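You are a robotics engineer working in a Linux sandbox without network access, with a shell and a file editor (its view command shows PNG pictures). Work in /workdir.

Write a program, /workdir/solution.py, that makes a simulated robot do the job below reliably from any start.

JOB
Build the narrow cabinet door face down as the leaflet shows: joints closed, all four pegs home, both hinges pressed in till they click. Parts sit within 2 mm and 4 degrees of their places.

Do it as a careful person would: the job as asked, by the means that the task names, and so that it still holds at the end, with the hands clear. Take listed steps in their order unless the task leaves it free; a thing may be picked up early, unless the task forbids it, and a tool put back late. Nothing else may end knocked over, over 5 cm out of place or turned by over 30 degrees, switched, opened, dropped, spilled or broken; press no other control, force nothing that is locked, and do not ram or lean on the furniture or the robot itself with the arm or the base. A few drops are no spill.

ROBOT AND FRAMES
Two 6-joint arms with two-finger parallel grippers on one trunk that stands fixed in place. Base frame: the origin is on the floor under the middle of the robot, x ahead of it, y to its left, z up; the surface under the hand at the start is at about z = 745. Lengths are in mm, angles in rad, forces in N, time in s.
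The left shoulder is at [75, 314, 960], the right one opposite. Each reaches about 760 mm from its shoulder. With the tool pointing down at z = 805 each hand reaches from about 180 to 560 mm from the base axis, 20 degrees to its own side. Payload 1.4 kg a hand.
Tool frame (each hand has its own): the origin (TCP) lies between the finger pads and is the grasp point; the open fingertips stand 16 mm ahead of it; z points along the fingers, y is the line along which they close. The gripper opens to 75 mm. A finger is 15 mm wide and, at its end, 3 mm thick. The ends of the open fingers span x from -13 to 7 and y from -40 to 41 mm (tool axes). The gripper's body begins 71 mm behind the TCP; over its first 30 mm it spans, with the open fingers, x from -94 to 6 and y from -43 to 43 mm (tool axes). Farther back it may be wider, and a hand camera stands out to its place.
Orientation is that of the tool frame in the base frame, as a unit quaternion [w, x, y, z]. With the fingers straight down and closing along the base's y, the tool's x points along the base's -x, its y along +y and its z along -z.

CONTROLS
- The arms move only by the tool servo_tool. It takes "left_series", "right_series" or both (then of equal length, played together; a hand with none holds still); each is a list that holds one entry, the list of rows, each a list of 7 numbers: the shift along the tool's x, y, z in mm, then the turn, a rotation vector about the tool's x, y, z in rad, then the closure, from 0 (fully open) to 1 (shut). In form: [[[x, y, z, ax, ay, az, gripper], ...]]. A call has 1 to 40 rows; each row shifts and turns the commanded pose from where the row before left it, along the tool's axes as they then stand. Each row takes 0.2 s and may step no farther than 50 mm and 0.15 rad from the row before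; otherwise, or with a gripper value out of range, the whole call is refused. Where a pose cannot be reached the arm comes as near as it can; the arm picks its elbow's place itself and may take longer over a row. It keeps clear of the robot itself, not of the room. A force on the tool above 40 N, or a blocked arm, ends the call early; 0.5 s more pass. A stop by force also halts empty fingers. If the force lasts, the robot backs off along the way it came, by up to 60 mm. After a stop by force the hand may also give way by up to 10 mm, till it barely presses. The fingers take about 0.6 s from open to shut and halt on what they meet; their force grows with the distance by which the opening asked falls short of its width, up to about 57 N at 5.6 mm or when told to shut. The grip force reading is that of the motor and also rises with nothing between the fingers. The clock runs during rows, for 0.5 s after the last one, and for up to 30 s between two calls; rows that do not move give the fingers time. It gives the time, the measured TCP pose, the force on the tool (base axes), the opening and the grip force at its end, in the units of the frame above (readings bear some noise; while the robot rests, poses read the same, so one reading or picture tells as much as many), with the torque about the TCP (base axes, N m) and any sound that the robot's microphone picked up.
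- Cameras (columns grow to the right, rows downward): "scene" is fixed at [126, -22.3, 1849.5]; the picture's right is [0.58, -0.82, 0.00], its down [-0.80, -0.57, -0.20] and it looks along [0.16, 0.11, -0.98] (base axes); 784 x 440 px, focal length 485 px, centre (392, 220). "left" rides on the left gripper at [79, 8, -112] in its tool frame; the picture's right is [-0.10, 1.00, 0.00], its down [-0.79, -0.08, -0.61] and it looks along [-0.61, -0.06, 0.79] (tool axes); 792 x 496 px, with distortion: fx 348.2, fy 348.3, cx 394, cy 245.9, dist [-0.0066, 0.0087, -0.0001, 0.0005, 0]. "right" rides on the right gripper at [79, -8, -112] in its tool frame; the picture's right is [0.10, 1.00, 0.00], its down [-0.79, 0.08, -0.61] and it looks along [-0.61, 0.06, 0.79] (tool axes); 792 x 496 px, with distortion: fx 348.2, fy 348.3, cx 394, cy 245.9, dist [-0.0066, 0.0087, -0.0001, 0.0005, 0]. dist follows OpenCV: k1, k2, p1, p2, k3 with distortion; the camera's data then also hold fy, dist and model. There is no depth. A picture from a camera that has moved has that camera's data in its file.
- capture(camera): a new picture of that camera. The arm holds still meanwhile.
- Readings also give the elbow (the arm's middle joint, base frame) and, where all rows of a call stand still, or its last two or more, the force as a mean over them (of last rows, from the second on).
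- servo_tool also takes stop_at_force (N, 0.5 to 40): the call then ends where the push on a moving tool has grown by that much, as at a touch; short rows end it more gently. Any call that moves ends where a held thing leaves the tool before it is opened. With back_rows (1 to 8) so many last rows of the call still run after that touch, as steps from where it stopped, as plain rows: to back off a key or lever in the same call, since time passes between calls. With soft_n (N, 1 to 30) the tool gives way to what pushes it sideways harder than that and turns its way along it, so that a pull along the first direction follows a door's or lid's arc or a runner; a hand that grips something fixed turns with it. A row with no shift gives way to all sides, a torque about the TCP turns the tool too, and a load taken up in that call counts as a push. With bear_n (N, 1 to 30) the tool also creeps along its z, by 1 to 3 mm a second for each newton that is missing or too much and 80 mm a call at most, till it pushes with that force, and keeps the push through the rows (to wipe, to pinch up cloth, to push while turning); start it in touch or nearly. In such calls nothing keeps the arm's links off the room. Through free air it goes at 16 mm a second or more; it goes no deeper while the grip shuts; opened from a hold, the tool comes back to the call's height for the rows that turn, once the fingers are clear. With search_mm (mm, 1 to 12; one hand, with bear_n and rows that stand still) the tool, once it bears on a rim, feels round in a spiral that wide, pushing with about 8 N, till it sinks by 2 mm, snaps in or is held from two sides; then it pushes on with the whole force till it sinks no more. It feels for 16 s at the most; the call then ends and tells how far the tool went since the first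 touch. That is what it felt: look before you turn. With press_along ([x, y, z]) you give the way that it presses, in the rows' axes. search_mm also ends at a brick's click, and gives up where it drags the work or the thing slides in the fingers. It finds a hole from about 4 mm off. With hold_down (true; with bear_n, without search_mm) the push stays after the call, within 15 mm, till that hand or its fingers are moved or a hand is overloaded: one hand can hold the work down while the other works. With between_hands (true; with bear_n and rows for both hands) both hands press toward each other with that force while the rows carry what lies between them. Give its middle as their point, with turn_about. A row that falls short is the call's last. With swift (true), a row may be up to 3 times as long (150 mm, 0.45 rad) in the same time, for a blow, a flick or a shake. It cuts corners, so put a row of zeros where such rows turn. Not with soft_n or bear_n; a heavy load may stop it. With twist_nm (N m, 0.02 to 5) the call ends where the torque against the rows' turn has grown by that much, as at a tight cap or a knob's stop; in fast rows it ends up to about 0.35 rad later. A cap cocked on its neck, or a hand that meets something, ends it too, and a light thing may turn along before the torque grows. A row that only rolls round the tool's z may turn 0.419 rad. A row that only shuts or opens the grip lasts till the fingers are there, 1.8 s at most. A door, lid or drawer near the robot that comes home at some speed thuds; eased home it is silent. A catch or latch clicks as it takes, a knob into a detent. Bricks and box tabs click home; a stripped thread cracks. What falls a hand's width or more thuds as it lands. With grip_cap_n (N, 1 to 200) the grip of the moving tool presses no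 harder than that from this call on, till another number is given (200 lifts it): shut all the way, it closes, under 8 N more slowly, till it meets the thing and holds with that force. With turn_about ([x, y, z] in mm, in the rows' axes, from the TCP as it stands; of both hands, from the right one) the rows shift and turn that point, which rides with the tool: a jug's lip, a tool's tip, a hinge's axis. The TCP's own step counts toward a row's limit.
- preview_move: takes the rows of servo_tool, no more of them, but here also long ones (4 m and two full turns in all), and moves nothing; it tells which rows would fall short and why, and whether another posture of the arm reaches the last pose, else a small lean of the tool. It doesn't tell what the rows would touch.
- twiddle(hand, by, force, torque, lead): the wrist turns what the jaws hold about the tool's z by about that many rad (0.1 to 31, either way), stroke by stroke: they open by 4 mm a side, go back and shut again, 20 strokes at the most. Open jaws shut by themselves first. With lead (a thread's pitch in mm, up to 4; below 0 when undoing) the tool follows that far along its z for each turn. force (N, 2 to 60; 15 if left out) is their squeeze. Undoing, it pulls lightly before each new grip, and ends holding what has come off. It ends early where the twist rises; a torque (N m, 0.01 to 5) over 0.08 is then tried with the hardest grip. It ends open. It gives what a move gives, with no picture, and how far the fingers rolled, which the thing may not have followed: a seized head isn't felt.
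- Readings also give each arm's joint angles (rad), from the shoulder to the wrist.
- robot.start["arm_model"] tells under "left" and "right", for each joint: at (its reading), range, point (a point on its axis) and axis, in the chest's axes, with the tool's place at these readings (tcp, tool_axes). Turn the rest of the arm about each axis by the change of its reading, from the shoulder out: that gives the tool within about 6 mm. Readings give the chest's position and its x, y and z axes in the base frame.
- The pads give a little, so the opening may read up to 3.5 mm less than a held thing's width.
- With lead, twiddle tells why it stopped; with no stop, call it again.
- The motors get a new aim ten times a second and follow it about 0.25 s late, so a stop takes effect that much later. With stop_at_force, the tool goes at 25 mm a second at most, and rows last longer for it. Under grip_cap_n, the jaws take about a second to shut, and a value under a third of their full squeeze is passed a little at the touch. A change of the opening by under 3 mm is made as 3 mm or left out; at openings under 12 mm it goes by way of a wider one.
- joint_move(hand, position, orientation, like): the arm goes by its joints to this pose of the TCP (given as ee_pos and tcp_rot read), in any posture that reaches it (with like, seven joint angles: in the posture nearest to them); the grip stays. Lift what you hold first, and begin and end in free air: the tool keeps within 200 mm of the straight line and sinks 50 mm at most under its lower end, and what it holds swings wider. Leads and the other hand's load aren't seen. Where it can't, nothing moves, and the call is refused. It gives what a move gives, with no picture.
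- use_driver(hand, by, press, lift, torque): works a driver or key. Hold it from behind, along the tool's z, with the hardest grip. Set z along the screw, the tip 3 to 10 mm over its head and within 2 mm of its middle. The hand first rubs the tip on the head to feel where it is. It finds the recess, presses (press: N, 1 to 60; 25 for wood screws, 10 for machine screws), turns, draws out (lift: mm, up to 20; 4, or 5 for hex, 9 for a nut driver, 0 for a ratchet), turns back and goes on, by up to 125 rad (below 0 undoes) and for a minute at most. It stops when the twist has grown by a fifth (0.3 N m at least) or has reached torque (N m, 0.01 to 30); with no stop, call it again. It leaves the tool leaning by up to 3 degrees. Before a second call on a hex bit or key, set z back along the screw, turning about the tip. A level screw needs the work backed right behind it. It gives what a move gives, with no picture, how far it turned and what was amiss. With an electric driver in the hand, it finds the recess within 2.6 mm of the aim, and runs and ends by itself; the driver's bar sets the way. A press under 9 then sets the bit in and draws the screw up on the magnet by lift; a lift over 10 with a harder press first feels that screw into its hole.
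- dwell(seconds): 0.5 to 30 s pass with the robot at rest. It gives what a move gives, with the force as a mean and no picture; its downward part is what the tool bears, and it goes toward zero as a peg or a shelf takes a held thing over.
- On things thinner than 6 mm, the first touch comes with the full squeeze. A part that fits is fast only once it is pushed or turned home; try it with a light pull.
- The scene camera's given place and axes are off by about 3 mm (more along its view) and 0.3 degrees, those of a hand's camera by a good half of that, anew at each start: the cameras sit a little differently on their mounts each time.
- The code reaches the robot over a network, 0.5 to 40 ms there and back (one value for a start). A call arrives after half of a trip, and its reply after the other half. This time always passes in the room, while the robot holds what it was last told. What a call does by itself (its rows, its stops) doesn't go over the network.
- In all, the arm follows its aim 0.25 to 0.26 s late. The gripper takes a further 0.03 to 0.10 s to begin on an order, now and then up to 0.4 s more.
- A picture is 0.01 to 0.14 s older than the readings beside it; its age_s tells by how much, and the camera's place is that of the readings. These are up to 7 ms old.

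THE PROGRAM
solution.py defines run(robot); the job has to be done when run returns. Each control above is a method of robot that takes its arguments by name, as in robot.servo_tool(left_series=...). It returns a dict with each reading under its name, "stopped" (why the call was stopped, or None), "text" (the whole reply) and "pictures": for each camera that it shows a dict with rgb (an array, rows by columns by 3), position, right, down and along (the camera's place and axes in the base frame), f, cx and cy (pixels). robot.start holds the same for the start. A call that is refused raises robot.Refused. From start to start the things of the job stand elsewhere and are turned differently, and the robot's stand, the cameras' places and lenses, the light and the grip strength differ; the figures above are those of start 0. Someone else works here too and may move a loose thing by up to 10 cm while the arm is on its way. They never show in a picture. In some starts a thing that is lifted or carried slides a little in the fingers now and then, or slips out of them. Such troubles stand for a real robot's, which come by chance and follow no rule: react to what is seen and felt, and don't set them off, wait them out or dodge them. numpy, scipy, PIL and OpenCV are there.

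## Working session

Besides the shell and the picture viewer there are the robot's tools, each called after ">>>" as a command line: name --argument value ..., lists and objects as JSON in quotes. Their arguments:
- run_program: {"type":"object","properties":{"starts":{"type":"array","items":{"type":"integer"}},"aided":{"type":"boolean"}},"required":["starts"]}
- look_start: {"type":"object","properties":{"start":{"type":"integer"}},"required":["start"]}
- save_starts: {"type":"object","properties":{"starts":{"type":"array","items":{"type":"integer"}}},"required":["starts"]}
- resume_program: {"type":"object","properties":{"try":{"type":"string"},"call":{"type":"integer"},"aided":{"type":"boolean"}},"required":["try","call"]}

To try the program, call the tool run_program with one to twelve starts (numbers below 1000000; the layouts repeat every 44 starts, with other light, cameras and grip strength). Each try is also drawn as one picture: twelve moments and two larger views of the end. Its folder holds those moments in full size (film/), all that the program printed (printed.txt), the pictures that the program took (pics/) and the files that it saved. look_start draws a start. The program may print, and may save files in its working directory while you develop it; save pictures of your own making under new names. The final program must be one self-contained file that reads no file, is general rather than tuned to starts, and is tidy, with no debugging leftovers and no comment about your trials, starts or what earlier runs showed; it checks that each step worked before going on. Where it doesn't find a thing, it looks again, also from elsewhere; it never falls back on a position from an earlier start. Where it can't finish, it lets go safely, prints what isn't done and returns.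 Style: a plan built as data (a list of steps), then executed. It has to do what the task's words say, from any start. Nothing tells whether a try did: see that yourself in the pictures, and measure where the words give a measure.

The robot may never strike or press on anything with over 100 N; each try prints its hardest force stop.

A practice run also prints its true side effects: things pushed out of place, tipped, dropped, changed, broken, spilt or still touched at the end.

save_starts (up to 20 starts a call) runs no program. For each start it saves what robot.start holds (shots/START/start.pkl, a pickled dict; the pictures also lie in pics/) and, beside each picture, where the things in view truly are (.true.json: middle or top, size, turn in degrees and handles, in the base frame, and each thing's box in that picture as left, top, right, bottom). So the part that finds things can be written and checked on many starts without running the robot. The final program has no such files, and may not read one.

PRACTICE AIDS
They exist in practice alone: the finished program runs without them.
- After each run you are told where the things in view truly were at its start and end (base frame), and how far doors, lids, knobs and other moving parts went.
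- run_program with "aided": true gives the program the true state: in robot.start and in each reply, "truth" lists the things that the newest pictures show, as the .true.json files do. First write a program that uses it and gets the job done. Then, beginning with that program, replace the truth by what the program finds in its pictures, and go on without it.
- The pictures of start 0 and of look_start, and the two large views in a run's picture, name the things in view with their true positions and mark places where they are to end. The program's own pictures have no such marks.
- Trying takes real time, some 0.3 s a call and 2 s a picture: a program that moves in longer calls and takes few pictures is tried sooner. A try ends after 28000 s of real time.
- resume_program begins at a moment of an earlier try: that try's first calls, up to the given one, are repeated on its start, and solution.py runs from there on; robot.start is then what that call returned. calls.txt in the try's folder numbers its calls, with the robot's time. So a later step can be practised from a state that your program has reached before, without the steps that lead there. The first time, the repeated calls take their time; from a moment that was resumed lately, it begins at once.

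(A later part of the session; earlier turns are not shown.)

```bash
cd /workdir; cat src/p9_job.py
```

```text
from p8_hands import *
# ---------------------------------------------------------------- the job

DOOR_ZONE = Body([box((-185, 30), (-168, 168), (0, 80))], 10)
MOST_TRIES = 8
PANEL_PLAY = 2.0
PUSHED = variances(5, 2, 0.1, 0.001, 0.001, 0.02)
HOPS = ((0, 0), (-1.2, 0), (0, 0), (1.2, 0), (-0.5, 1.2), (-0.5, -1.2), (-2.5, 0), (0, 0))
IN_HOLE = variances(0.2, 0.2, 2, 0.01, 0.01, 0.001)


class Job(Hands):
    def __init__(self, robot):
        super().__init__(robot, door_parts())
        self.bored, self.plain, self.panel = self.things[:3]
        self.rails, self.hinges, self.pegs = self.things[3:5], self.things[5:7], self.things[7:]
        self.views, self.passed, self.tries, self.left = [], set(), collections.Counter(), []
        self.frame_y, self.panel_range = None, np.array([-PANEL_PLAY, PANEL_PLAY])

    def on_bench(self, x, y, z=10.0):
        return apply(self.bench.T, (x, y, z))

    def first_look(self, arm):
        """Looks for the bored stile from high above, before anything is known of the arm's errors."""
        side = SIDE[arm.hand]
        guesses = [at(x, y, BOARD_Z, yaw) for x in (440, 500, 560, 620) for y in (-80, 50, 180) for yaw in (-0.08, 0, 0.08)]
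        for x, y, z, pitch in ((370, 40 + 90 * side, 940, -25), (340, 40 + 30 * side, 980, -12), (420, 40 + 150 * side, 970, -32)):
            self.travel(arm, inverse(arm.hand, pose(ry(pitch * DEG) @ DOWN, (x, y, z))))
            view = self.picture(arm)
            fit = locate(view, BORED_STILE, guesses, variances(60, 60, 40, 0.12, 0.12, 0.12), 90, (), 12)
            fit = refine(view, BORED_STILE, fit.T, fit.T, variances(60, 60, 40, 0.12, 0.12, 0.12), (), (12, 8, 5, 3, 2, 2))
            if fit.score < 0.65 or fit.shown < 0.5:
                continue
            if not self.bored.known:
                self.chart.put(self.bored, at(*fit.T[:2, 3], BOARD_Z, yaw_of(fit.T)), FLAT + variances(60, 60, 0, 0, 0, 0))
                self.chart.tie(self.bench, self.bored, variances(1, 1, 0.05, 0.0003, 0.0003, 0.003))
                self.bored.known = self.bench.known = True
            self.chart.update(view, self.bored, fit)
            self.measure(view, self.bench)
            return
        raise Setback('the bored stile is not to be seen')

    def calibrate(self, hand):
        arm = self.arms[hand == 'left']
        side = SIDE[hand]
        self.first_look(arm)
        views = []
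        for y, distance, toward in ((40, 300, (-0.5, -0.4, 0.8)), (100, 260, (-0.4, 0.5, 0.8)), (0, 240, (-0.8, 0.2, 0.55))):
            views.append(self.look_at(self.on_bench(0, y * side), distance, arms=[arm], toward=unit(np.array(toward) * (1, side, 1)), unlike=views))
        spots = {'left': ((-190, 120), (-190, 340), (0, 360)), 'right': ((-190, -130), (-190, -300), (-50, -290))}[hand]
        for x, y in spots:
            self.views.append(self.look_at(self.on_bench(x, y), 330, arms=[arm], toward=unit(np.array([-0.3, 0, 1.0]))))

    def survey(self):
        for hand in ('right', 'left'):
            self.calibrate(hand)
        for peg, (x, y) in zip(self.pegs, PEG_STORE):
            self.chart.tie(peg, self.bench, variances(1, 1, 0.3, 0.01, 0.01, 0.001), at(x, y))
            peg.known, peg.missed = True, False
        for thing in [self.panel, self.plain] + self.rails + self.hinges:
            self.spot(self.views, thing)
        self.views = []

    def refresh(self):
        """Finds what has gone missing; nothing is fitted while a thing that was seen before lies nobody knows where."""
        for thing in self.things:
            if thing.missed and not thing.seat and not self.find(thing) and thing in self.chart.things:
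                thing.missed = True
                self.tries[self.left[0]] += 3
                raise Setback('the %s is lost' % thing.name)

    def loose(self, things):
        """Those of the things that are still to be fitted; if none of them has been found, they are sought anew."""
        things = [thing for thing in things if not thing.joined]
        found = [thing for thing in things if thing.known] or [thing for thing in things[:1] if self.find(thing)]
        if not found:
            self.tries[self.left[0]] += 3
            raise Setback('the %s is not to be found' % things[0].name)
        return found

    def choice(self, things, seat, reach):
        """The one of several like things that has entered this joint, or else the loose ones."""
        return [thing for thing in things if thing.joined and np.linalg.norm(self.off(thing, seat)[:2]) < reach] or self.loose(things)

    def in_door(self, T):
        return inv(self.bored.T) @ T

    def stir(self):
        """Allows for the door having been pushed, and its parts against each other."""
        parts = [self.bored] + [thing for thing in self.resting() if thing.joined and not thing.seat]
        self.chart.jolt(parts, STIRRED)
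        for thing in parts:
            self.chart.loosen(thing, STIRRED / 9)

    def review(self, thing):
        """Looks at a thing from above after it was pushed."""
        thing.missed = thing not in self.inspect(thing, 200).seen

    def report(self):
        note('door', *['%s %s %.1f;' % (t.name[:3], self.in_door(t.T)[:3, 3].round(1), yaw_of(self.in_door(t.T)) / DEG) for t in self.things if t.joined and not t.seat], 'stile', (inv(self.bench.T) @ self.bored.T)[:3, 3].round(1))

    def make_room(self, xs, ys, *but):
        zone = Body([box(xs, ys, (0, 80))], 10)
        for thing in self.resting(self.bored, *but):
            if not thing.joined and clearance(thing.shape, thing.T, zone, self.bench.T, 1) < 0:
                self.move_aside(thing, DOOR_ZONE)

    @staticmethod
    def off(thing, seat):
        """How far a thing lies from a seat, along the axes of the seat's base."""
        return gap(seat.offset, inv(seat.base.T) @ thing.T)

    def miss(self, things, seats, *tolerance):
        """How many tolerances the best placed of the things lies from the nearest of the seats."""
        return min([np.inf] + [abs(self.off(thing, seat) / tolerance).max() for thing in things if thing.known for seat in seats])

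    # ---- the bored stile

    def bored_miss(self):
        if self.panel.seat:
            return 0.0
        return self.miss([self.bored], [Place(self.bench, at(x=2))], 7, 12, 3, 0.05, 0.05, 0.035)

    def lay_bored(self):
        self.make_room((-62, 30), (-168, 168))
        if self.miss(self.loose([self.bored]), [Place(self.bench, at(x=-12))], 18, 11, 3, 0.05, 0.05, 0.12) > 1:
            arm, (place,) = self.fetch([self.bored], [[Place(self.bench, at(x=-12))]])
            self.set_down(arm, place, place)
        x = (inv(self.bench.T) @ self.bored.T)[0, 3]
        self.push(Place(self.bench, at(x - 26)), 19, 8 - x, 5)
        self.chart.tie(self.bored, self.bench, PUSHED, at(x=5))
        self.review(self.bored)

    # ---- the rails

    def rail_seat(self, side):
        return Place(self.bored, at(-50, 124 * side, 0, np.pi * (side < 0)))

    def rail_miss(self, side):
        return self.miss(self.rails, [self.rail_seat(side)], 1.6, 1.5, 2, 0.05, 0.05, 0.035)

    def fit_rail(self, side):
        seat = self.rail_seat(side)
        rail = min(self.choice(self.rails, seat, 60), key=lambda rail: np.linalg.norm(self.off(rail, seat)[:2]))
        before, tip = seat.moved(-32, -2 * side), (52 * side, 0, 9.5)
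        self.make_room((-145, -26), (80 * side, 168 * side), rail)
        views = []
        while rail.groove < 1.2 and not rail.joined and len(views) < 4:
            side_on = rail.T[:3, 1] * (-1) ** len(views) * -np.sign(rail.T[0, 1] + 1e-9)
            views.append(self.inspect(rail, 170, side_on + UP, views))
        arm, _ = self.fetch([rail], [[before, seat]])
        if not rail.joined:
            self.lower(arm, before)
            self.steer(arm, before.moved(z=1.2), tip, (1.5, 0.7, 0.7, 0.012, 0.012, 0.01))
        rail.joined, ahead = True, self.bored.T[:3, 0]
        for outward in (0.3, 0.9, -0.4, 1.6):
            if self.off(rail, seat)[0] < -18:
                arm.straight(self.tool_for(arm, seat.moved(-25, self.off(rail, seat)[1])), 3.0, free=False, pace=4.0)
                self.stir()
                self.steer(arm, seat.moved(-25, outward * side), tip, (1.5, 0.5, 1.2, 0.015, 0.015, 0.012), free=False)
            self.shove(arm, self.tool_for(arm, seat.moved(7, outward * side)), ahead, 5, apply(arm.hold, tip))
            arm.ease(ahead)
            self.stir()
            self.check_load(arm)
            note('depth', self.off(rail, seat))
            if self.off(rail, seat)[0] > -3:
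                break
        self.let_go(arm, WIDE)
        self.report()
        tell('rail', 'bored')

    # ---- the panel

    def panel_seats(self):
        return [Place(self.bored, at(-50, 0, 0, yaw)) for yaw in (0, np.pi)]

    def panel_miss(self):
        return self.miss([self.panel], self.panel_seats(), 2.2, 2.5, 2, 0.05, 0.05, 0.03)

    def enter_panel(self):
        self.make_room((-162, -26), (-112, 112), self.panel)
        goals = [[seat.moved(-60), seat.moved(-22)] for seat in self.panel_seats()]
        arm, (before, inside) = self.fetch([self.panel] if self.panel.joined else self.loose([self.panel]), goals)
        if self.panel.joined:
            arm.straight(self.tool_for(arm, before.moved(z=0.5)), 4.0, free=False, pace=6.0)
        else:
            self.lower(arm, before)
        self.steer(arm, before.moved(z=1.2), (0, 0, 9), (1.5, 0.7, 0.7, 0.004, 0.012, 0.008))
        ahead = self.bored.T[:3, 0]
        arm.straight(self.tool_for(arm, before.moved(z=-0.5)), free=False)
        self.panel.joined = True
        self.shove(arm, self.tool_for(arm, inside.moved(z=-0.5)), ahead, 3, arm.hold[:3, 3], enough=2)
        arm.ease(ahead)
        self.stir()
        self.let_go(arm, 6)
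        self.report()
        tell('rail', 'bored', 'panel')

    def has_entered(self, thing, x):
        return thing.joined and not thing.missed and self.in_door(thing.T)[0, 3] > x

    def push_home(self, thing, x, beyond, most):
        """Pushes a part that has entered its joints on to x, and beyond that if the door gives way."""
        T, (half, _, height) = self.in_door(thing.T), thing.shape.high
        self.push(Place(self.bored, at(T[0, 3] - half, T[1, 3])), height, x - T[0, 3] + beyond, most)
        self.chart.tie(thing, self.bored, PUSHED, at(x, T[1, 3], 0, np.pi * (T[0, 0] < 0)))
        self.stir()
        self.review(thing)
        self.report()
        tell('rail', 'stile', 'panel')

    def fit_panel(self):
        if not self.has_entered(self.panel, -85):
            self.enter_panel()
        if self.has_entered(self.panel, -85):
            self.push_home(self.panel, -50, 1.5, 4)

    # ---- the plain stile

    def plain_miss(self):
        return self.miss([self.plain], [Place(self.bored, at(-100, 0, 0, np.pi))], 1.4, 2, 2, 0.05, 0.05, 0.01)

    def enter_plain(self):
        self.make_room((-182, -74), (-160, 160), self.plain)
        goal = [Place(self.bored, at(x, 0, 0, np.pi)) for x in (-132, -122)]
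        arm, _ = self.fetch([self.plain] if self.plain.joined else self.loose([self.plain]), [goal])
        if self.plain.joined:
            arm.straight(self.tool_for(arm, goal[0].moved(z=0.5)), 4.0, free=False, pace=6.0)
        else:
            self.lower(arm, goal[0])
        tips = [apply(self.in_door(rail.T), (-52 * np.sign(self.in_door(rail.T)[0, 0]), 0, 0)) for rail in self.rails]
        note('tips', tips)
        before, inside = (place.moved(y=np.mean(tips, 0)[1]) for place in goal)
        self.steer(arm, before.moved(z=1.2), (0, 0, 9), (1.5, 0.4, 0.7, 0.005, 0.012, 0.005))
        ahead = self.bored.T[:3, 0]
        self.plain.joined = True
        for aside in (0, 1, -1, 2, -2):
            arm.settle(self.tool_for(arm, before.moved(2, aside, 0.3)), (1.5, 0.4, 0.8, 0.006, 0.015, 0.006), arm.hold[:3, 3], free=False)
            self.shove(arm, self.tool_for(arm, inside.moved(6, aside, -0.3)), ahead, 4, arm.hold[:3, 3], enough=1)
            arm.ease(ahead)
            self.stir()
            self.check_load(arm)
            self.report()
            if self.has_entered(self.plain, -119):
                break
        self.let_go(arm, 5)
        self.report()

    def fit_plain(self):
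        if not self.has_entered(self.plain, -120):
            self.enter_plain()
        if self.has_entered(self.plain, -120):
            for thing in self.rails + [self.panel]:
                seats = self.panel_seats() if thing is self.panel else [self.rail_seat(side) for side in (1, -1)]
                thing.seat = min(seats, key=lambda seat: np.linalg.norm(self.off(thing, seat)))
            self.push_home(self.plain, -100, 8, 12)

    # ---- pegs and hinges

    def find_hole(self, arm, seat, rim, twist):
        """Sets the load's end into its hole, whose rim lies so high over the seat; tries around, most along the line of sight."""
        thing = arm.load
        note('hold', arm.hand, arm.hold[:3, 3], rotvec(arm.tool[:3, :3] @ DOWN) / DEG)
        self.lower(arm, seat.moved(z=rim + 1), 16)
        for far, aside in HOPS:
            fall, sight = arm.fall(arm.hold[:3, 3]), unit((thing.T - arm.tool @ self.chart.mount[arm.hand])[:3, 3] * (1, 1, 0))
            hole = seat.moved(*(far * sight + aside * np.cross(UP, sight)) @ seat.base.T[:3, :3])
            over = hole.moved(*(rim * UP - 3 * fall) @ seat.base.T[:3, :3])
            self.steer(arm, over, (0, 0, 0), (0.35, 0.35, 1.2, 0.02, 0.02, twist), fall)
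            note('over', self.off(thing, over), arm.hold[:3, 3], np.sqrt(np.diag(thing.slack))[:3])
            arm.stoop(self.off(thing, seat)[2] - rim + 4, arm.hold[:3, 3])
            note('stooped', self.off(thing, seat), arm.force)
            self.shove(arm, self.tool_for(arm, hole.moved(z=rim - 7)), -UP, 4, arm.hold[:3, 3], 2.5)
            arm.ease(-UP)
            self.check_load(arm)
            note('touch', self.off(thing, seat), arm.hold[:3, 3])
            if self.off(thing, seat)[2] < rim - 3:
                thing.joined = True
                return
            arm.straight(raised(arm.tool, 3), free=False)
        raise Setback('the %s does not find its hole' % thing.name)

    def seated_miss(self, things, seat):
        return 0.0 if any(thing.seat and np.linalg.norm(self.off(thing, seat)[:3]) < 1 for thing in things) else np.inf

    def peg_seat(self, stile, side):
        return Place(self.bored, at(-12, 124 * side, 3)) if stile == 'bored' else Place(self.plain, at(-12, -124 * side, 3))

    def peg_miss(self, *hole):
        return self.seated_miss(self.pegs, self.peg_seat(*hole))

    def fit_peg(self, *hole):
        seat = self.peg_seat(*hole)
        pegs = self.choice(self.pegs, seat, 10)
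        if pegs[0].joined:
            self.push_home(self.plain, -100, 8, 12)
        goals = [[Place(seat.base, seat.offset @ at(z=z, yaw=yaw * DEG)) for z in (20, 0)] for yaw in range(0, 360, 15)]
        arm, (_, seat) = self.fetch(pegs, goals)
        peg = arm.load
        if not peg.joined:
            self.find_hole(arm, seat, 16, 0.05)
        for force in (7, 13, 19, 26):
            self.shove(arm, self.tool_for(arm, seat.moved(z=-3)), -UP, 4, arm.hold[:3, 3], 3.0)
            arm.press(force, arm.hold[:3, 3])
            arm.ease(-UP, 0)
            self.stir()
            self.check_load(arm)
            height = self.off(peg, seat)[2]
            note('pressed', force, self.off(peg, seat), arm.hold[:3, 3])
            if height < 1.5:
                break
        self.let_go(arm, SNUG, seat.moved(z=max(height, 0)), IN_HOLE)
        note('left', not peg.missed, self.off(peg, seat))
        tell('peg', 'stile')
        if self.off(peg, seat)[2] < 2:
            peg.seat = seat

    def hinge_seat(self, side):
        return Place(self.bored, at(3.5, 62 * side, 8))

    def hinge_miss(self, side):
        return self.seated_miss(self.hinges, self.hinge_seat(side))

    def fit_hinge(self, side):
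        seat = self.hinge_seat(side)
        arm, _ = self.fetch(self.choice(self.hinges, seat, 15), [[seat.moved(z=15), seat]])
        hinge, arm.heard = arm.load, ''
        if not hinge.joined:
            self.find_hole(arm, seat, 11, 0.012)
        try:
            self.shove(arm, self.tool_for(arm, seat.moved(z=-2)), -UP, 4, arm.hold[:3, 3], 3.0)
            for force in (10, 16, 22, 27, 32, 37, 42):
                if not arm.clicked and -arm.force[2] < 34:
                    arm.press(force, arm.hold[:3, 3])
                    note('press', force, self.off(hinge, seat), arm.force, arm.heard, arm.reply['stopped'])
        finally:
            hinge.seat = seat if arm.clicked else None
        arm.ease(-UP)
        self.stir()
        if not hinge.seat:
            self.check_load(arm)
            arm.straight(self.tool_for(arm, seat.moved(z=25)), 3.0, free=False, pace=6.0)
            hinge.joined = False
            raise Setback('the hinge does not click')
        self.let_go(arm, SNUG)
        tell('hinge', 'stile')

    # ---- centring the panel, which the closed frame hides

    def centre_miss(self):
        return abs(self.panel_range).max() / 1.1

    def gauge_frame(self):
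        """Measures the frame's y on the bench, always from one place. The panel stays on the board till a rail drags it."""
        self.stir()
        view = self.look_at(self.on_bench(0, 165), 220, self.bored, arms=self.arms[1:], toward=unit(OVER_THE_SHOULDER))
        self.make_sure(self.bored, self.bored in view.seen and self.bench in view.seen, 'is not where it was')
        y = apply(inv(self.bench.T) @ self.bored.T, (-50, 0, 0))[1]
        moved, self.frame_y = 0.0 if self.frame_y is None else y - self.frame_y, y
        self.panel_range = np.clip(self.panel_range - moved, -PANEL_PLAY, PANEL_PLAY)
        note('gauge', y, moved, self.panel_range, self.bench in view.seen)
        tell('stile', 'panel')
        return moved

    def centre_panel(self):
        """Slides the frame till the panel has to lie against one rail, then back by half of its play."""
        self.gauge_frame()
        lost = {1: 0.0, -1: 0.0}
        for _ in range(5):
            if self.centre_miss() > 1:
                doubt = np.ptp(self.panel_range)
                shift = self.panel_range.mean() if doubt < 1.2 else np.copysign(doubt + 0.5, -self.frame_y)
                way = int(np.sign(shift))
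                end = Place(self.bored, at(-50, -150 * way, 0, way * np.pi / 2))
                went = self.push(end, 19, abs(shift) + lost[way], 6, 0.15 if doubt < 1.2 else 0.5)
                self.bored.T, self.plain.T = (at(*end.T[:3, 0] * (went - lost[way])) @ T for T in (self.bored.T, self.plain.T))
                lost[way] = np.clip(went - way * self.gauge_frame(), -2, 3)
                note('slid', shift, went, lost)

    # ---- carrying out a plan

    def attempt(self, action, *args, recoveries=3):
        """Runs an action and returns whether it worked; after a setback, frees the hands."""
        try:
            action(*args)
            return True
        except (Setback, self.robot.Refused) as trouble:
            print('Setback: %s' % trouble)
            note('SETBACK %s' % trouble)
        if recoveries:
            self.attempt(self.free_hands, recoveries=recoveries - 1)
        return False

    def undone(self, plan):
        """The steps from the first one that is not done; one that has passed its check is allowed more slack."""
        for k, step in enumerate(plan):
            if step.miss(self, *step.args) > (3 if step in self.passed else 1):
                self.passed.discard(step)
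                return plan[k:]
            if step not in self.passed: note('PASSED', step.name); checkpoint(step)
            self.passed.add(step)
        return []

    def advance(self, plan):
        self.refresh()
        self.left = self.undone(plan)
        for step in self.left[:1]:
            self.tries[step] += 1
            if self.tries[step] <= MOST_TRIES:
                note('STEP', step.name, self.tries[step], step.miss(self, *step.args))
                step.do(self, *step.args)

    def execute(self, plan):
        """Works at the first step that is not done, till all are done or one has failed too often; returns the rest."""
        self.left = plan
        if any(self.attempt(self.survey) for _ in range(3)):
            for _ in range(5 * len(plan)):
                if self.left and self.tries[self.left[0]] <= MOST_TRIES:
                    self.attempt(self.advance, plan)
        for arm in self.arms:
            any(self.attempt(self.park, arm) for _ in range(2))
        return self.left


Step = collections.namedtuple('Step', 'name miss do args')

PLAN = [Step('bored stile against the fence', Job.bored_miss, Job.lay_bored, ()),
        Step('left rail', Job.rail_miss, Job.fit_rail, (1,)),
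        Step('right rail', Job.rail_miss, Job.fit_rail, (-1,)),
        Step('panel', Job.panel_miss, Job.fit_panel, ()),
        Step('plain stile', Job.plain_miss, Job.fit_plain, ()),
        Step('far left peg', Job.peg_miss, Job.fit_peg, ('bored', 1)),
        Step('far right peg', Job.peg_miss, Job.fit_peg, ('bored', -1)),
        Step('near right peg', Job.peg_miss, Job.fit_peg, ('plain', -1)),
        Step('near left peg', Job.peg_miss, Job.fit_peg, ('plain', 1)),
        Step('left hinge', Job.hinge_miss, Job.fit_hinge, (1,)),
        Step('right hinge', Job.hinge_miss, Job.fit_hinge, (-1,)),
        Step('panel centred', Job.centre_miss, Job.centre_panel, ())]


def run(robot):
    left = Job(robot).execute(PLAN)
    print('Not done: ' + ', '.join(step.name for step in left) if left else 'The door is built.')
```

```bash
cd /workdir; cat src/p2_shapes.py src/p3_vision.py
```

```text
from p1_geometry import *
# ---------------------------------------------------------------- shapes


class Solid:
    """A convex body: its planes, and its edges with the normals of the two faces that meet there."""

    def __init__(self, corners):
        self.corners = np.array(corners, float)
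        hull = ConvexHull(self.corners)
        faces = hull.equations
        self.planes = np.unique(np.round(faces, 5), axis=0)
        self.edges = [(*self.corners[np.delete(triangle, k)], faces[i, :3], faces[j, :3])
                      for i, (triangle, neighbours) in enumerate(zip(hull.simplices, hull.neighbors))
                      for k, j in enumerate(neighbours) if j > i and faces[i, :3] @ faces[j, :3] < 0.9999]

    def distance(self, points):
        return (points @ self.planes[:, :3].T + self.planes[:, 3]).max(1)

    def hides(self, eye, points, grow=-0.3):
        normals = self.planes[:, :3]
        slope = (points - eye) @ normals.T
        cut = -(normals @ eye + self.planes[:, 3] - grow) / np.where(slope == 0, 1e-9, slope)
        enter, leave = np.where(slope < 0, cut, 0).max(1), np.where(slope >= 0, cut, 1).min(1)
        return np.maximum(enter, 0) < np.minimum(leave, 1)


class Blot:
    """A dark hole, in front of which a dark thing's outline cannot be told."""

    def __init__(self, x, y, z, radius):
        self.centre, self.radius = np.array([x, y, z], float), radius

    def hides(self, eye, points, grow):
        return np.linalg.norm(np.cross(unit(points - eye), self.centre - eye), axis=1) < self.radius + grow


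def box(xs, ys, zs):
    return Solid(list(itertools.product(xs, ys, zs)))


def drum(x, y, rings, sides=20):
    angles = np.arange(sides) * 2 * np.pi / sides
    return Solid([(x + r * np.cos(a), y + r * np.sin(a), z) for r, z in rings for a in angles])


class Body:
    """Convex solids with points along their edges, to measure clearances."""

    def __init__(self, solids, step=7.0):
        self.solids = solids
        self.corners = np.vstack([s.corners for s in solids])
        inner = [a + t * (b - a) for s in solids for a, b, _, _ in s.edges
                 for t in np.linspace(0, 1, int(np.linalg.norm(b - a) / step) + 2)[1:-1]]
        self.points = np.vstack([self.corners] + inner + [s.corners.mean(0) for s in solids])
        self.low, self.high = self.corners.min(0), self.corners.max(0)
        self.middle, self.radius = (self.low + self.high) / 2, np.linalg.norm(self.high - self.low) / 2

    def distance(self, points, enough):
        near = points[(np.maximum(self.low - points, points - self.high) < enough).all(1)]
        return min([enough] + [s.distance(near).min() for s in self.solids]) if len(near) else enough


def clearance(a, place_a, b, place_b, enough=30.0):
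    """The distance between two bodies, below zero where they overlap, and no more than enough."""
    T = inv(place_b) @ place_a
    middle = apply(T, a.middle)
    if np.linalg.norm(middle - np.clip(middle, b.low, b.high)) > a.radius + enough:
        return enough
    return min(b.distance(apply(T, a.points), enough), a.distance(apply(inv(T), b.points), enough))


class Shape(Body):
    """A body with the edges that a camera sees: outlines, creases, and lines and holes on its faces."""
    SMOOTH, CREASE, LINE, HOLE = range(4)

    def __init__(self, solids, holes=(), lines=(), step=3.0, bright=True):
        super().__init__(solids)
        self.bright, self.blots = bright, [Blot(*hole) for hole in holes]
        edges = [(a, b, n, m, (n - m) * np.sign(round(n[2] - m[2], 2)), self.CREASE if n @ m < 0.5 else self.SMOOTH)
                 for s in solids for a, b, n, m in s.edges]
        edges += [(np.array(a, float), np.array(b, float), n, n, light, self.LINE) for a, b, n, light in lines]
        rows = []
        for a, b, n, m, light, kind in edges:
            length = np.linalg.norm(b - a)
            count = max(1, round(min(length / step, 5 * np.sqrt(length / step))))
            rows += [np.r_[a + (k + 0.5) / count * (b - a), (b - a) / length, n, m, light, kind] for k in range(count)]
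        for x, y, z, r in holes:
            for a in np.linspace(0, 2 * np.pi, int(np.clip(2.5 * r, 12, 32)), endpoint=False):
                c, s = np.cos(a), np.sin(a)
                rows.append(np.r_[x + r * c, y + r * s, z, -s, c, 0, UP, UP, c, s, 0, self.HOLE])
        rows = np.array(rows)
        bare = [s.distance(rows[:, :3] + 0.3 * rows[:, k:k + 3]) > 0.1 for s in solids for k in (6, 9)]
        rows = rows[np.all(bare, 0) | (rows[:, 15] >= self.LINE)]
        self.edge, self.tangent, self.face_a, self.face_b, self.light = np.split(rows[:, :15], 5, axis=1)
        self.kind = rows[:, 15]

    def seen_from(self, eye):
        """Which edge points show from eye, and toward which side of each the picture is lighter."""
        toward = unit(eye - self.edge)
        a, b = (self.face_a * toward).sum(1), (self.face_b * toward).sum(1)
        outline = (a > 0) != (b > 0)
        shows = outline | ((a > 0) & (b > 0) & (self.kind != self.SMOOTH))
        index = np.flatnonzero(shows & ((self.kind < self.LINE) | (a > 0.2)))
        for s in self.solids:
            index = index[~s.hides(eye, self.edge[index])]
        return index, np.where(outline[:, None], -(self.face_a + self.face_b), self.light)[index]


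class Outline:
    """Lines that are seen whole, from one side."""
    bright = False

    def __init__(self, lines, step=2.0):
        pieces = [(a + t * (b - a), unit(b - a)) for line in lines for a, b in zip(line, line[1:])
                  for t in np.arange(0.5, np.linalg.norm(b - a), step) / np.linalg.norm(b - a)]
        self.edge, self.tangent = np.array(pieces).transpose(1, 0, 2)
        self.kind = np.full(len(pieces), Shape.LINE)

    def seen_from(self, eye):
        return np.arange(len(self.edge)), 0 * self.edge


def stile_shape(bored):
    holes = [(-12, y, 19, 4.15) for y in (-124, 124)]
    if bored:
        holes += [(3.5, y, 19, 17.6) for y in (-62, 62)] + [(-6, y + d, 19, 4.15) for y in (-62, 62) for d in (-24.5, 24.5)]
    return Shape([box((-26, 26), (-150, 150), (0, 19))], holes, [((-26, -141, 13), (-26, 141, 13), (-1, 0, 0), UP)])


def rail_shape():
    tenons = [Solid([(s * x, y, 9.5 + z * half) for x, half in ((24, 3), (48, 3), (52, 1.5)) for y in (-17, 17) for z in (-1, 1)])
              for s in (1, -1)]
    body = [box((-24, 24), (-26, 26), (13, 19)), box((-24, 24), (-19, 26), (6, 13)), box((-24, 24), (-26, 26), (0, 6))]
    return Shape(body + tenons, [(x, 0, 12.5, 4.4) for x in (-38, 38)], step=2)


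def hinge_shape():
    cup = [drum(0, 0, [(16, 0), (17.4, 2.2), (17.4, 12)], 24), drum(0, 0, [(18, 12), (18, 13)], 24)]
    flange = [box((-18.25, 0.5), (-32, 32), (12, 13))]
    dowels = [drum(-9.5, y, [(2.5, 0.5), (4.1, 3), (4.1, 12)], 10) for y in (-24.5, 24.5)]
    arm = [box((-4, 6.5), (-5.5, 5.5), (12, 23.5)), box((-5.5, 7.75), (-8, 8), (23.5, 72))]
    return Shape(cup + flange + dowels + arm, step=2, bright=False)


BORED_STILE, PLAIN_STILE, RAIL, HINGE = stile_shape(True), stile_shape(False), rail_shape(), hinge_shape()
PANEL = Shape([box((-29.5, 29.5), (-103, 103), (6.5, 12)), box((-17, 17), (-91, 91), (0, 6.5))])
PEG = Shape([drum(0, 0, [(2.8, 0), (4, 2), (4, 34), (2.8, 36)], 12)], [(0, 0, 36, 2.9)], step=1.5, bright=False)

BOARD_Z = 754.0
BOARD, FENCE, PEG_BLOCK = box((-280.5, 254.5), (-410, 410), (-9, 0)), box((31.6, 46), (-160, 160), (0, 14)), box((-62, 12), (223, 292), (0, 12))
BENCH = Shape([BOARD, FENCE, PEG_BLOCK], step=5, bright=False)
PEG_STORE = [(-50, 235), (-50, 280), (0, 235), (0, 280)]
BENCH.blots = [Blot(x, y, 12, 4.6) for x, y in PEG_STORE]
LEAFLET = Body([Solid([(x, y, z) for x, z in ((52, 0), (218, 275), (250, 275), (250, 0)) for y in (-212, 212)])], 15)
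TABLE = Body([box((-900, 900), (-900, 900), (-60, -9))], 2000)
GROUND, FITTINGS = Body([BOARD] + TABLE.solids, 2000), Body([FENCE, PEG_BLOCK])
BESIDE_BOARD = Body([box((-280, 250), (-800, -425), (-9, 40))], 25)
SHELF = Body([box((-100, 175), (-428, 428), (788, 857))], 15)

FINGER = np.array([(7, 0, 15), (7, 2.5, 15), (-6, 0, 16.4), (-6, 2.5, 16.4), (7, 25, -56), (7, 27, -72), (7, 0, -72),
                   (-60, 0, -50), (-60, 14, -50), (-62, 0, -72), (-62, 27, -72)], float)
FINGER_OUTLINE = np.array([(-43.3, 0, -38), (-5.9, 0, 16.4), (7, 0.5, 13.8), (7, 2.1, 13.8), (7, 7, -13.2), (7, 18.2, -40)])
FINGERTIP = np.array([0.5, 0.0, 15.7])
FINGER_AXIS = np.array([0.3, 0.0, 0.954])
HANDS = {}


def hand_body(opening):
    """The fingers, the palm, the fingers' slides, the wrist and the camera, in the tool frame."""
    half = round(opening / 2)
    if half not in HANDS:
        fingers = [Solid((FINGER + (0, half, 0)) * (1, s, 1)) for s in (1, -1)]
        HANDS[half] = Body(fingers + [box((-94, 7), (-48, 48), (-104, -64)), box((-94, -50), (-half - 22, half + 22), (-72, -50)),
                                      drum(-44, 0, [(36, -104), (36, -200)], 8), box((0, 98), (-26, 26), (-140, -94))])
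    return HANDS[half]
from p2_shapes import *
# ---------------------------------------------------------------- pictures


def camera_pose(picture):
    U, _, V = np.linalg.svd(np.c_[picture['right'], picture['down'], picture['along']])
    return pose(U @ V, picture['position'])


class View:
    """A hand camera's picture, with the places of the camera and of the hand that hides a part of it."""

    def __init__(self, picture, opening):
        self.focal = np.array([picture['f'], picture.get('fy', picture['f'])])
        self.centre = np.array([picture['cx'], picture['cy']])
        self.distortion = np.array(picture.get('dist', np.zeros(5)), float)
        self.colour = cv2.GaussianBlur(picture['rgb'].astype(np.float32), (0, 0), 0.8)
        self.grey = self.colour @ np.float32([0.3, 0.3, 0.4])
        self.tint = self.colour @ np.float32([1, 0, -1]) - self.grey * (self.colour.mean((0, 1)) @ np.float32([0.5, 0, -0.5]) / self.grey.mean())
        self.slopes = slopes(self.grey, 1.5)
        self.hand = hand_body(opening).solids[:3]
        self.camera = self.tool = np.eye(4)

    @property
    def eye(self):
        return self.camera[:3, 3]

    def project(self, points):
        C = apply(inv(self.camera), points)
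        x, y = C[..., 0] / np.maximum(C[..., 2], 1), C[..., 1] / np.maximum(C[..., 2], 1)
        k1, k2, p1, p2, k3 = self.distortion
        r = np.minimum(x * x + y * y, 2.5)
        g = 1 + r * (k1 + r * (k2 + r * k3))
        bent = [x * g + 2 * p1 * x * y + p2 * (r + 2 * x * x), y * g + p1 * (r + 2 * y * y) + 2 * p2 * x * y]
        return np.stack(bent, -1) * self.focal + self.centre

    def rays(self, pixels):
        K = np.array([[self.focal[0], 0, self.centre[0]], [0, self.focal[1], self.centre[1]], [0, 0, 1]])
        flat = cv2.undistortPoints(np.array(pixels, float).reshape(-1, 1, 2), K, self.distortion)[:, 0]
        return unit(np.c_[flat, np.ones(len(flat))] @ self.camera[:3, :3].T)

    def shows(self, points, others=(), grow=1.5):
        """Which points lie in the picture, behind neither the hand nor the other (place, solids)."""
        pixels = self.project(points)
        ok = ((pixels > 4) & (pixels < np.array(self.grey.shape[::-1]) - 5)).all(1)
        ok &= (points - self.eye) @ self.camera[:3, 2] > 15
        for T, solids in [(self.tool, self.hand), *others]:
            local = inv(T)
            for s in solids:
                ok[ok] = ~s.hides(apply(local, self.eye), apply(local, points[ok]), grow - (solids is self.hand))
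        return ok

    def sample(self, pixels, image=None):
        pixels = np.float32(pixels)
        return cv2.remap(self.grey if image is None else image, pixels[..., 0], pixels[..., 1], cv2.INTER_LINEAR,
                         borderMode=cv2.BORDER_REPLICATE)


def slopes(grey, blur, soft=3.0):
    """The gradient of a picture, with strong edges cut down to length one."""
    grey = cv2.GaussianBlur(grey, (0, 0), blur)
    G = np.stack([cv2.Sobel(grey, cv2.CV_32F, 1, 0), cv2.Sobel(grey, cv2.CV_32F, 0, 1)], -1) / 8
    return G / (np.linalg.norm(G, axis=2, keepdims=True) + soft)


def contour(view, shape, T, others=()):
    """The shape's edge points in view: indices, pixels, normals, whether these point to the light, and their share of all."""
    index, light = shape.seen_from(apply(inv(T), view.eye))
    points = apply(T, shape.edge[index])
    ok = view.shows(points, others)
    index, light, points = index[ok], light[ok], points[ok]
    pixels = view.project(points)
    along = view.project(points + 0.2 * shape.tangent[index] @ T[:3, :3].T) - pixels
    normals = unit(along[:, ::-1] * (1, -1))
    side = ((view.project(points + 0.2 * light @ T[:3, :3].T) - pixels) * normals).sum(1)
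    signed = (abs(side) > 1e-4) & (shape.bright | (shape.kind[index] == Shape.HOLE))
    return index, pixels, normals * np.where(side < 0, -1, 1)[:, None], signed, ok.sum() / max(1, len(ok))


def nearest_edges(view, pixels, normals, signed, reach):
    """For each point, how far along its normal the picture has an edge, and how clear that is."""
    steps = np.arange(-reach - 1.5, reach + 1.6, 0.5)
    line = pixels[:, None] + steps[None, :, None] * normals[:, None]
    profile, tint = view.sample(line), view.sample(line, view.tint)
    scale = np.sqrt((profile[:, 4:] + profile[:, :-4]) / 200 + 0.15)
    rise, change = (profile[:, 4:] - profile[:, :-4]) / scale, (tint[:, 4:] - tint[:, :-4]) / scale
    rise, steps = np.where(signed[:, None], np.maximum(rise, -0.25 * rise), np.hypot(rise, change)), steps[2:-2]
    middle = rise[:, 1:-1]
    peaks = (middle >= rise[:, :-2]) & (middle > rise[:, 2:])
    merit = np.where(peaks, middle / (middle + 25) * np.exp(-0.5 * (steps[1:-1] / (0.8 * reach)) ** 2), 0)
    k, rows = merit.argmax(1) + 1, np.arange(len(pixels))
    a, b, c = rise[rows, k - 1], rise[rows, k], rise[rows, k + 1]
    offset = steps[k] + 0.25 * np.clip((a - c) / np.minimum(a - 2 * b + c, -1e-6), -2, 2)
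    return offset, np.where(merit.max(1) > 0, np.clip((b - 4) / 16, 0, 1), 0)


def balance(normals):
    """Weights that give each direction of edge about the same say."""
    weights = 1 / (((normals @ normals.T) ** 16).sum(1) + 0.06 * len(normals))
    return weights / weights.sum()


class Fit:
    """A shape's place in a picture; info and pull are the curvature and the slope of the edges' evidence there.

    The score is the share of its edge points that the picture bears out; trust also asks for edges of all
    directions and for most of the shape to be in view.
    """

    def __init__(self, T, score=0.0, merit=0.0, count=0, shown=0.0, info=np.zeros((6, 6)), pull=np.zeros(6)):
        self.T, self.score, self.count, self.shown, self.info, self.pull = T, score, count, shown, info, pull
        self.trust = merit * (0.4 + 0.6 * shown)


def refine(view, shape, T, prior, spread, others=(), reaches=(7, 5, 3, 2, 2)):
    """Draws the shape from T onto the picture's edges, held to prior by the covariance spread."""
    held = np.zeros((7, 7))
    held[:6, :6], held[6, 6] = np.linalg.inv(spread), 16.0
    bloom = 0.0
    for reach in reaches:
        index, pixels, normals, signed, shown = contour(view, shape, T, others)
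        if len(index) < 12:
            return Fit(T)
        offset, strength = nearest_edges(view, pixels, normals, signed, reach)
        found = pixels + offset[:, None] * normals
        for _ in range(3):
            points = apply(T, shape.edge[index])
            pixels = view.project(points)
            moves = np.stack([((view.project(points + 0.1 * axis) - pixels) * normals).sum(1) * 10 for axis in np.eye(3)], 1)
            J = np.c_[moves, np.cross(points - T[:3, 3], moves), -1.0 * signed]
            miss = ((found - pixels) * normals).sum(1) + bloom * signed
            weight = 0.4 * strength / (1 + (miss / (0.22 * reach)) ** 2) ** 2
            H = J.T @ (J * weight[:, None])
            step = np.linalg.solve(H + held, J.T @ (weight * miss) - held @ np.r_[gap(prior, T), bloom])
            T, bloom = nudge(T, step), bloom + step[6]
    agreed = strength * np.exp(-0.5 * (miss - J @ step) ** 2 / (0.65 + 0.1 * (moves ** 2).sum(1)))
    info = H[:6, :6] - np.outer(H[:6, 6], H[6, :6]) / (H[6, 6] + held[6, 6])
    return Fit(T, agreed.mean(), agreed @ balance(normals), len(index), shown, info, held[:6, :6] @ gap(prior, T))


def slide(view, shape, T, reach, others=(), keep=2, share=0.0):
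    """The best matches, as (merit, place), of the shape shifted across the picture by up to reach pixels."""
    index, pixels, normals, signed, shown = contour(view, shape, T, others)
    if len(index) < 12 or shown < share:
        return []
    some = np.unique(np.linspace(0, len(index) - 1, 140).astype(int))
    u, v = np.round(pixels[some]).astype(int).T[:, :, None, None]
    shifts = np.arange(-reach, reach + 1, 2)
    height, width = view.grey.shape
    G = view.slopes[np.clip(v + shifts[:, None], 0, height - 1), np.clip(u + shifts, 0, width - 1)]
    n = np.float32(normals[some])[:, None, None]
    match = G[..., 0] * n[..., 0] + G[..., 1] * n[..., 1]
    merit = np.tensordot(balance(normals[some]), np.where(signed[some, None, None], np.maximum(match, 0), match) ** 2, 1)
    rows, columns = np.nonzero(merit >= cv2.dilate(merit, np.ones((5, 5))))
    middle = apply(T, shape.edge[index].mean(0))
    pixel, matches = view.project(middle), []
    for k in np.argsort(-merit[rows, columns])[:keep]:
        a, b = view.rays([pixel, pixel + (shifts[columns[k]], shifts[rows[k]])])
        matches.append((merit[rows[k], columns[k]], pose(T[:3, :3], T[:3, 3] + (b - a) * np.linalg.norm(middle - view.eye))))
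    return matches


def locate(view, shape, guesses, spread, reach, others=(), keep=3):
    """The best fit of the shape near any of the guessed places."""
    matches = [(merit, T, guess) for guess in guesses for merit, T in slide(view, shape, guess, reach, others, min(keep, 3))]
    fits = [refine(view, shape, T, guess, spread, others) for _, T, guess in sorted(matches, key=lambda m: -m[0])[:keep]]
    return max(fits, key=lambda fit: fit.score, default=Fit(guesses[0]))


def sight_mount(start, hand):
    """The camera in the tool frame, corrected by where it sees its own fingers."""
    opening = start[hand + '_opening']
    view = View(start['pictures'][hand], opening)
    view.camera, view.hand = inv(forward(hand, read_joints(start, hand))) @ camera_pose(start['pictures'][hand]), []
    fingers = Outline([(FINGER_OUTLINE + (0, opening / 2, 0)) * (1, s, 1) for s in (1, -1)])
    spread = variances(2.5, 2.5, 2.5, 0.003, 0.003, 0.003)
    fit = locate(view, fingers, [at(-0.55 * d, 0, 0.83 * d) for d in range(-6, 7, 2)], spread, 16, (), 7)
    fit = refine(view, fingers, fit.T, np.eye(4), spread, (), (3, 2))
    return inv(fit.T) @ view.camera if fit.score > 0.5 else view.camera


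def variances(*sigmas):
    return np.diag(np.square(np.array(sigmas, float)))
```

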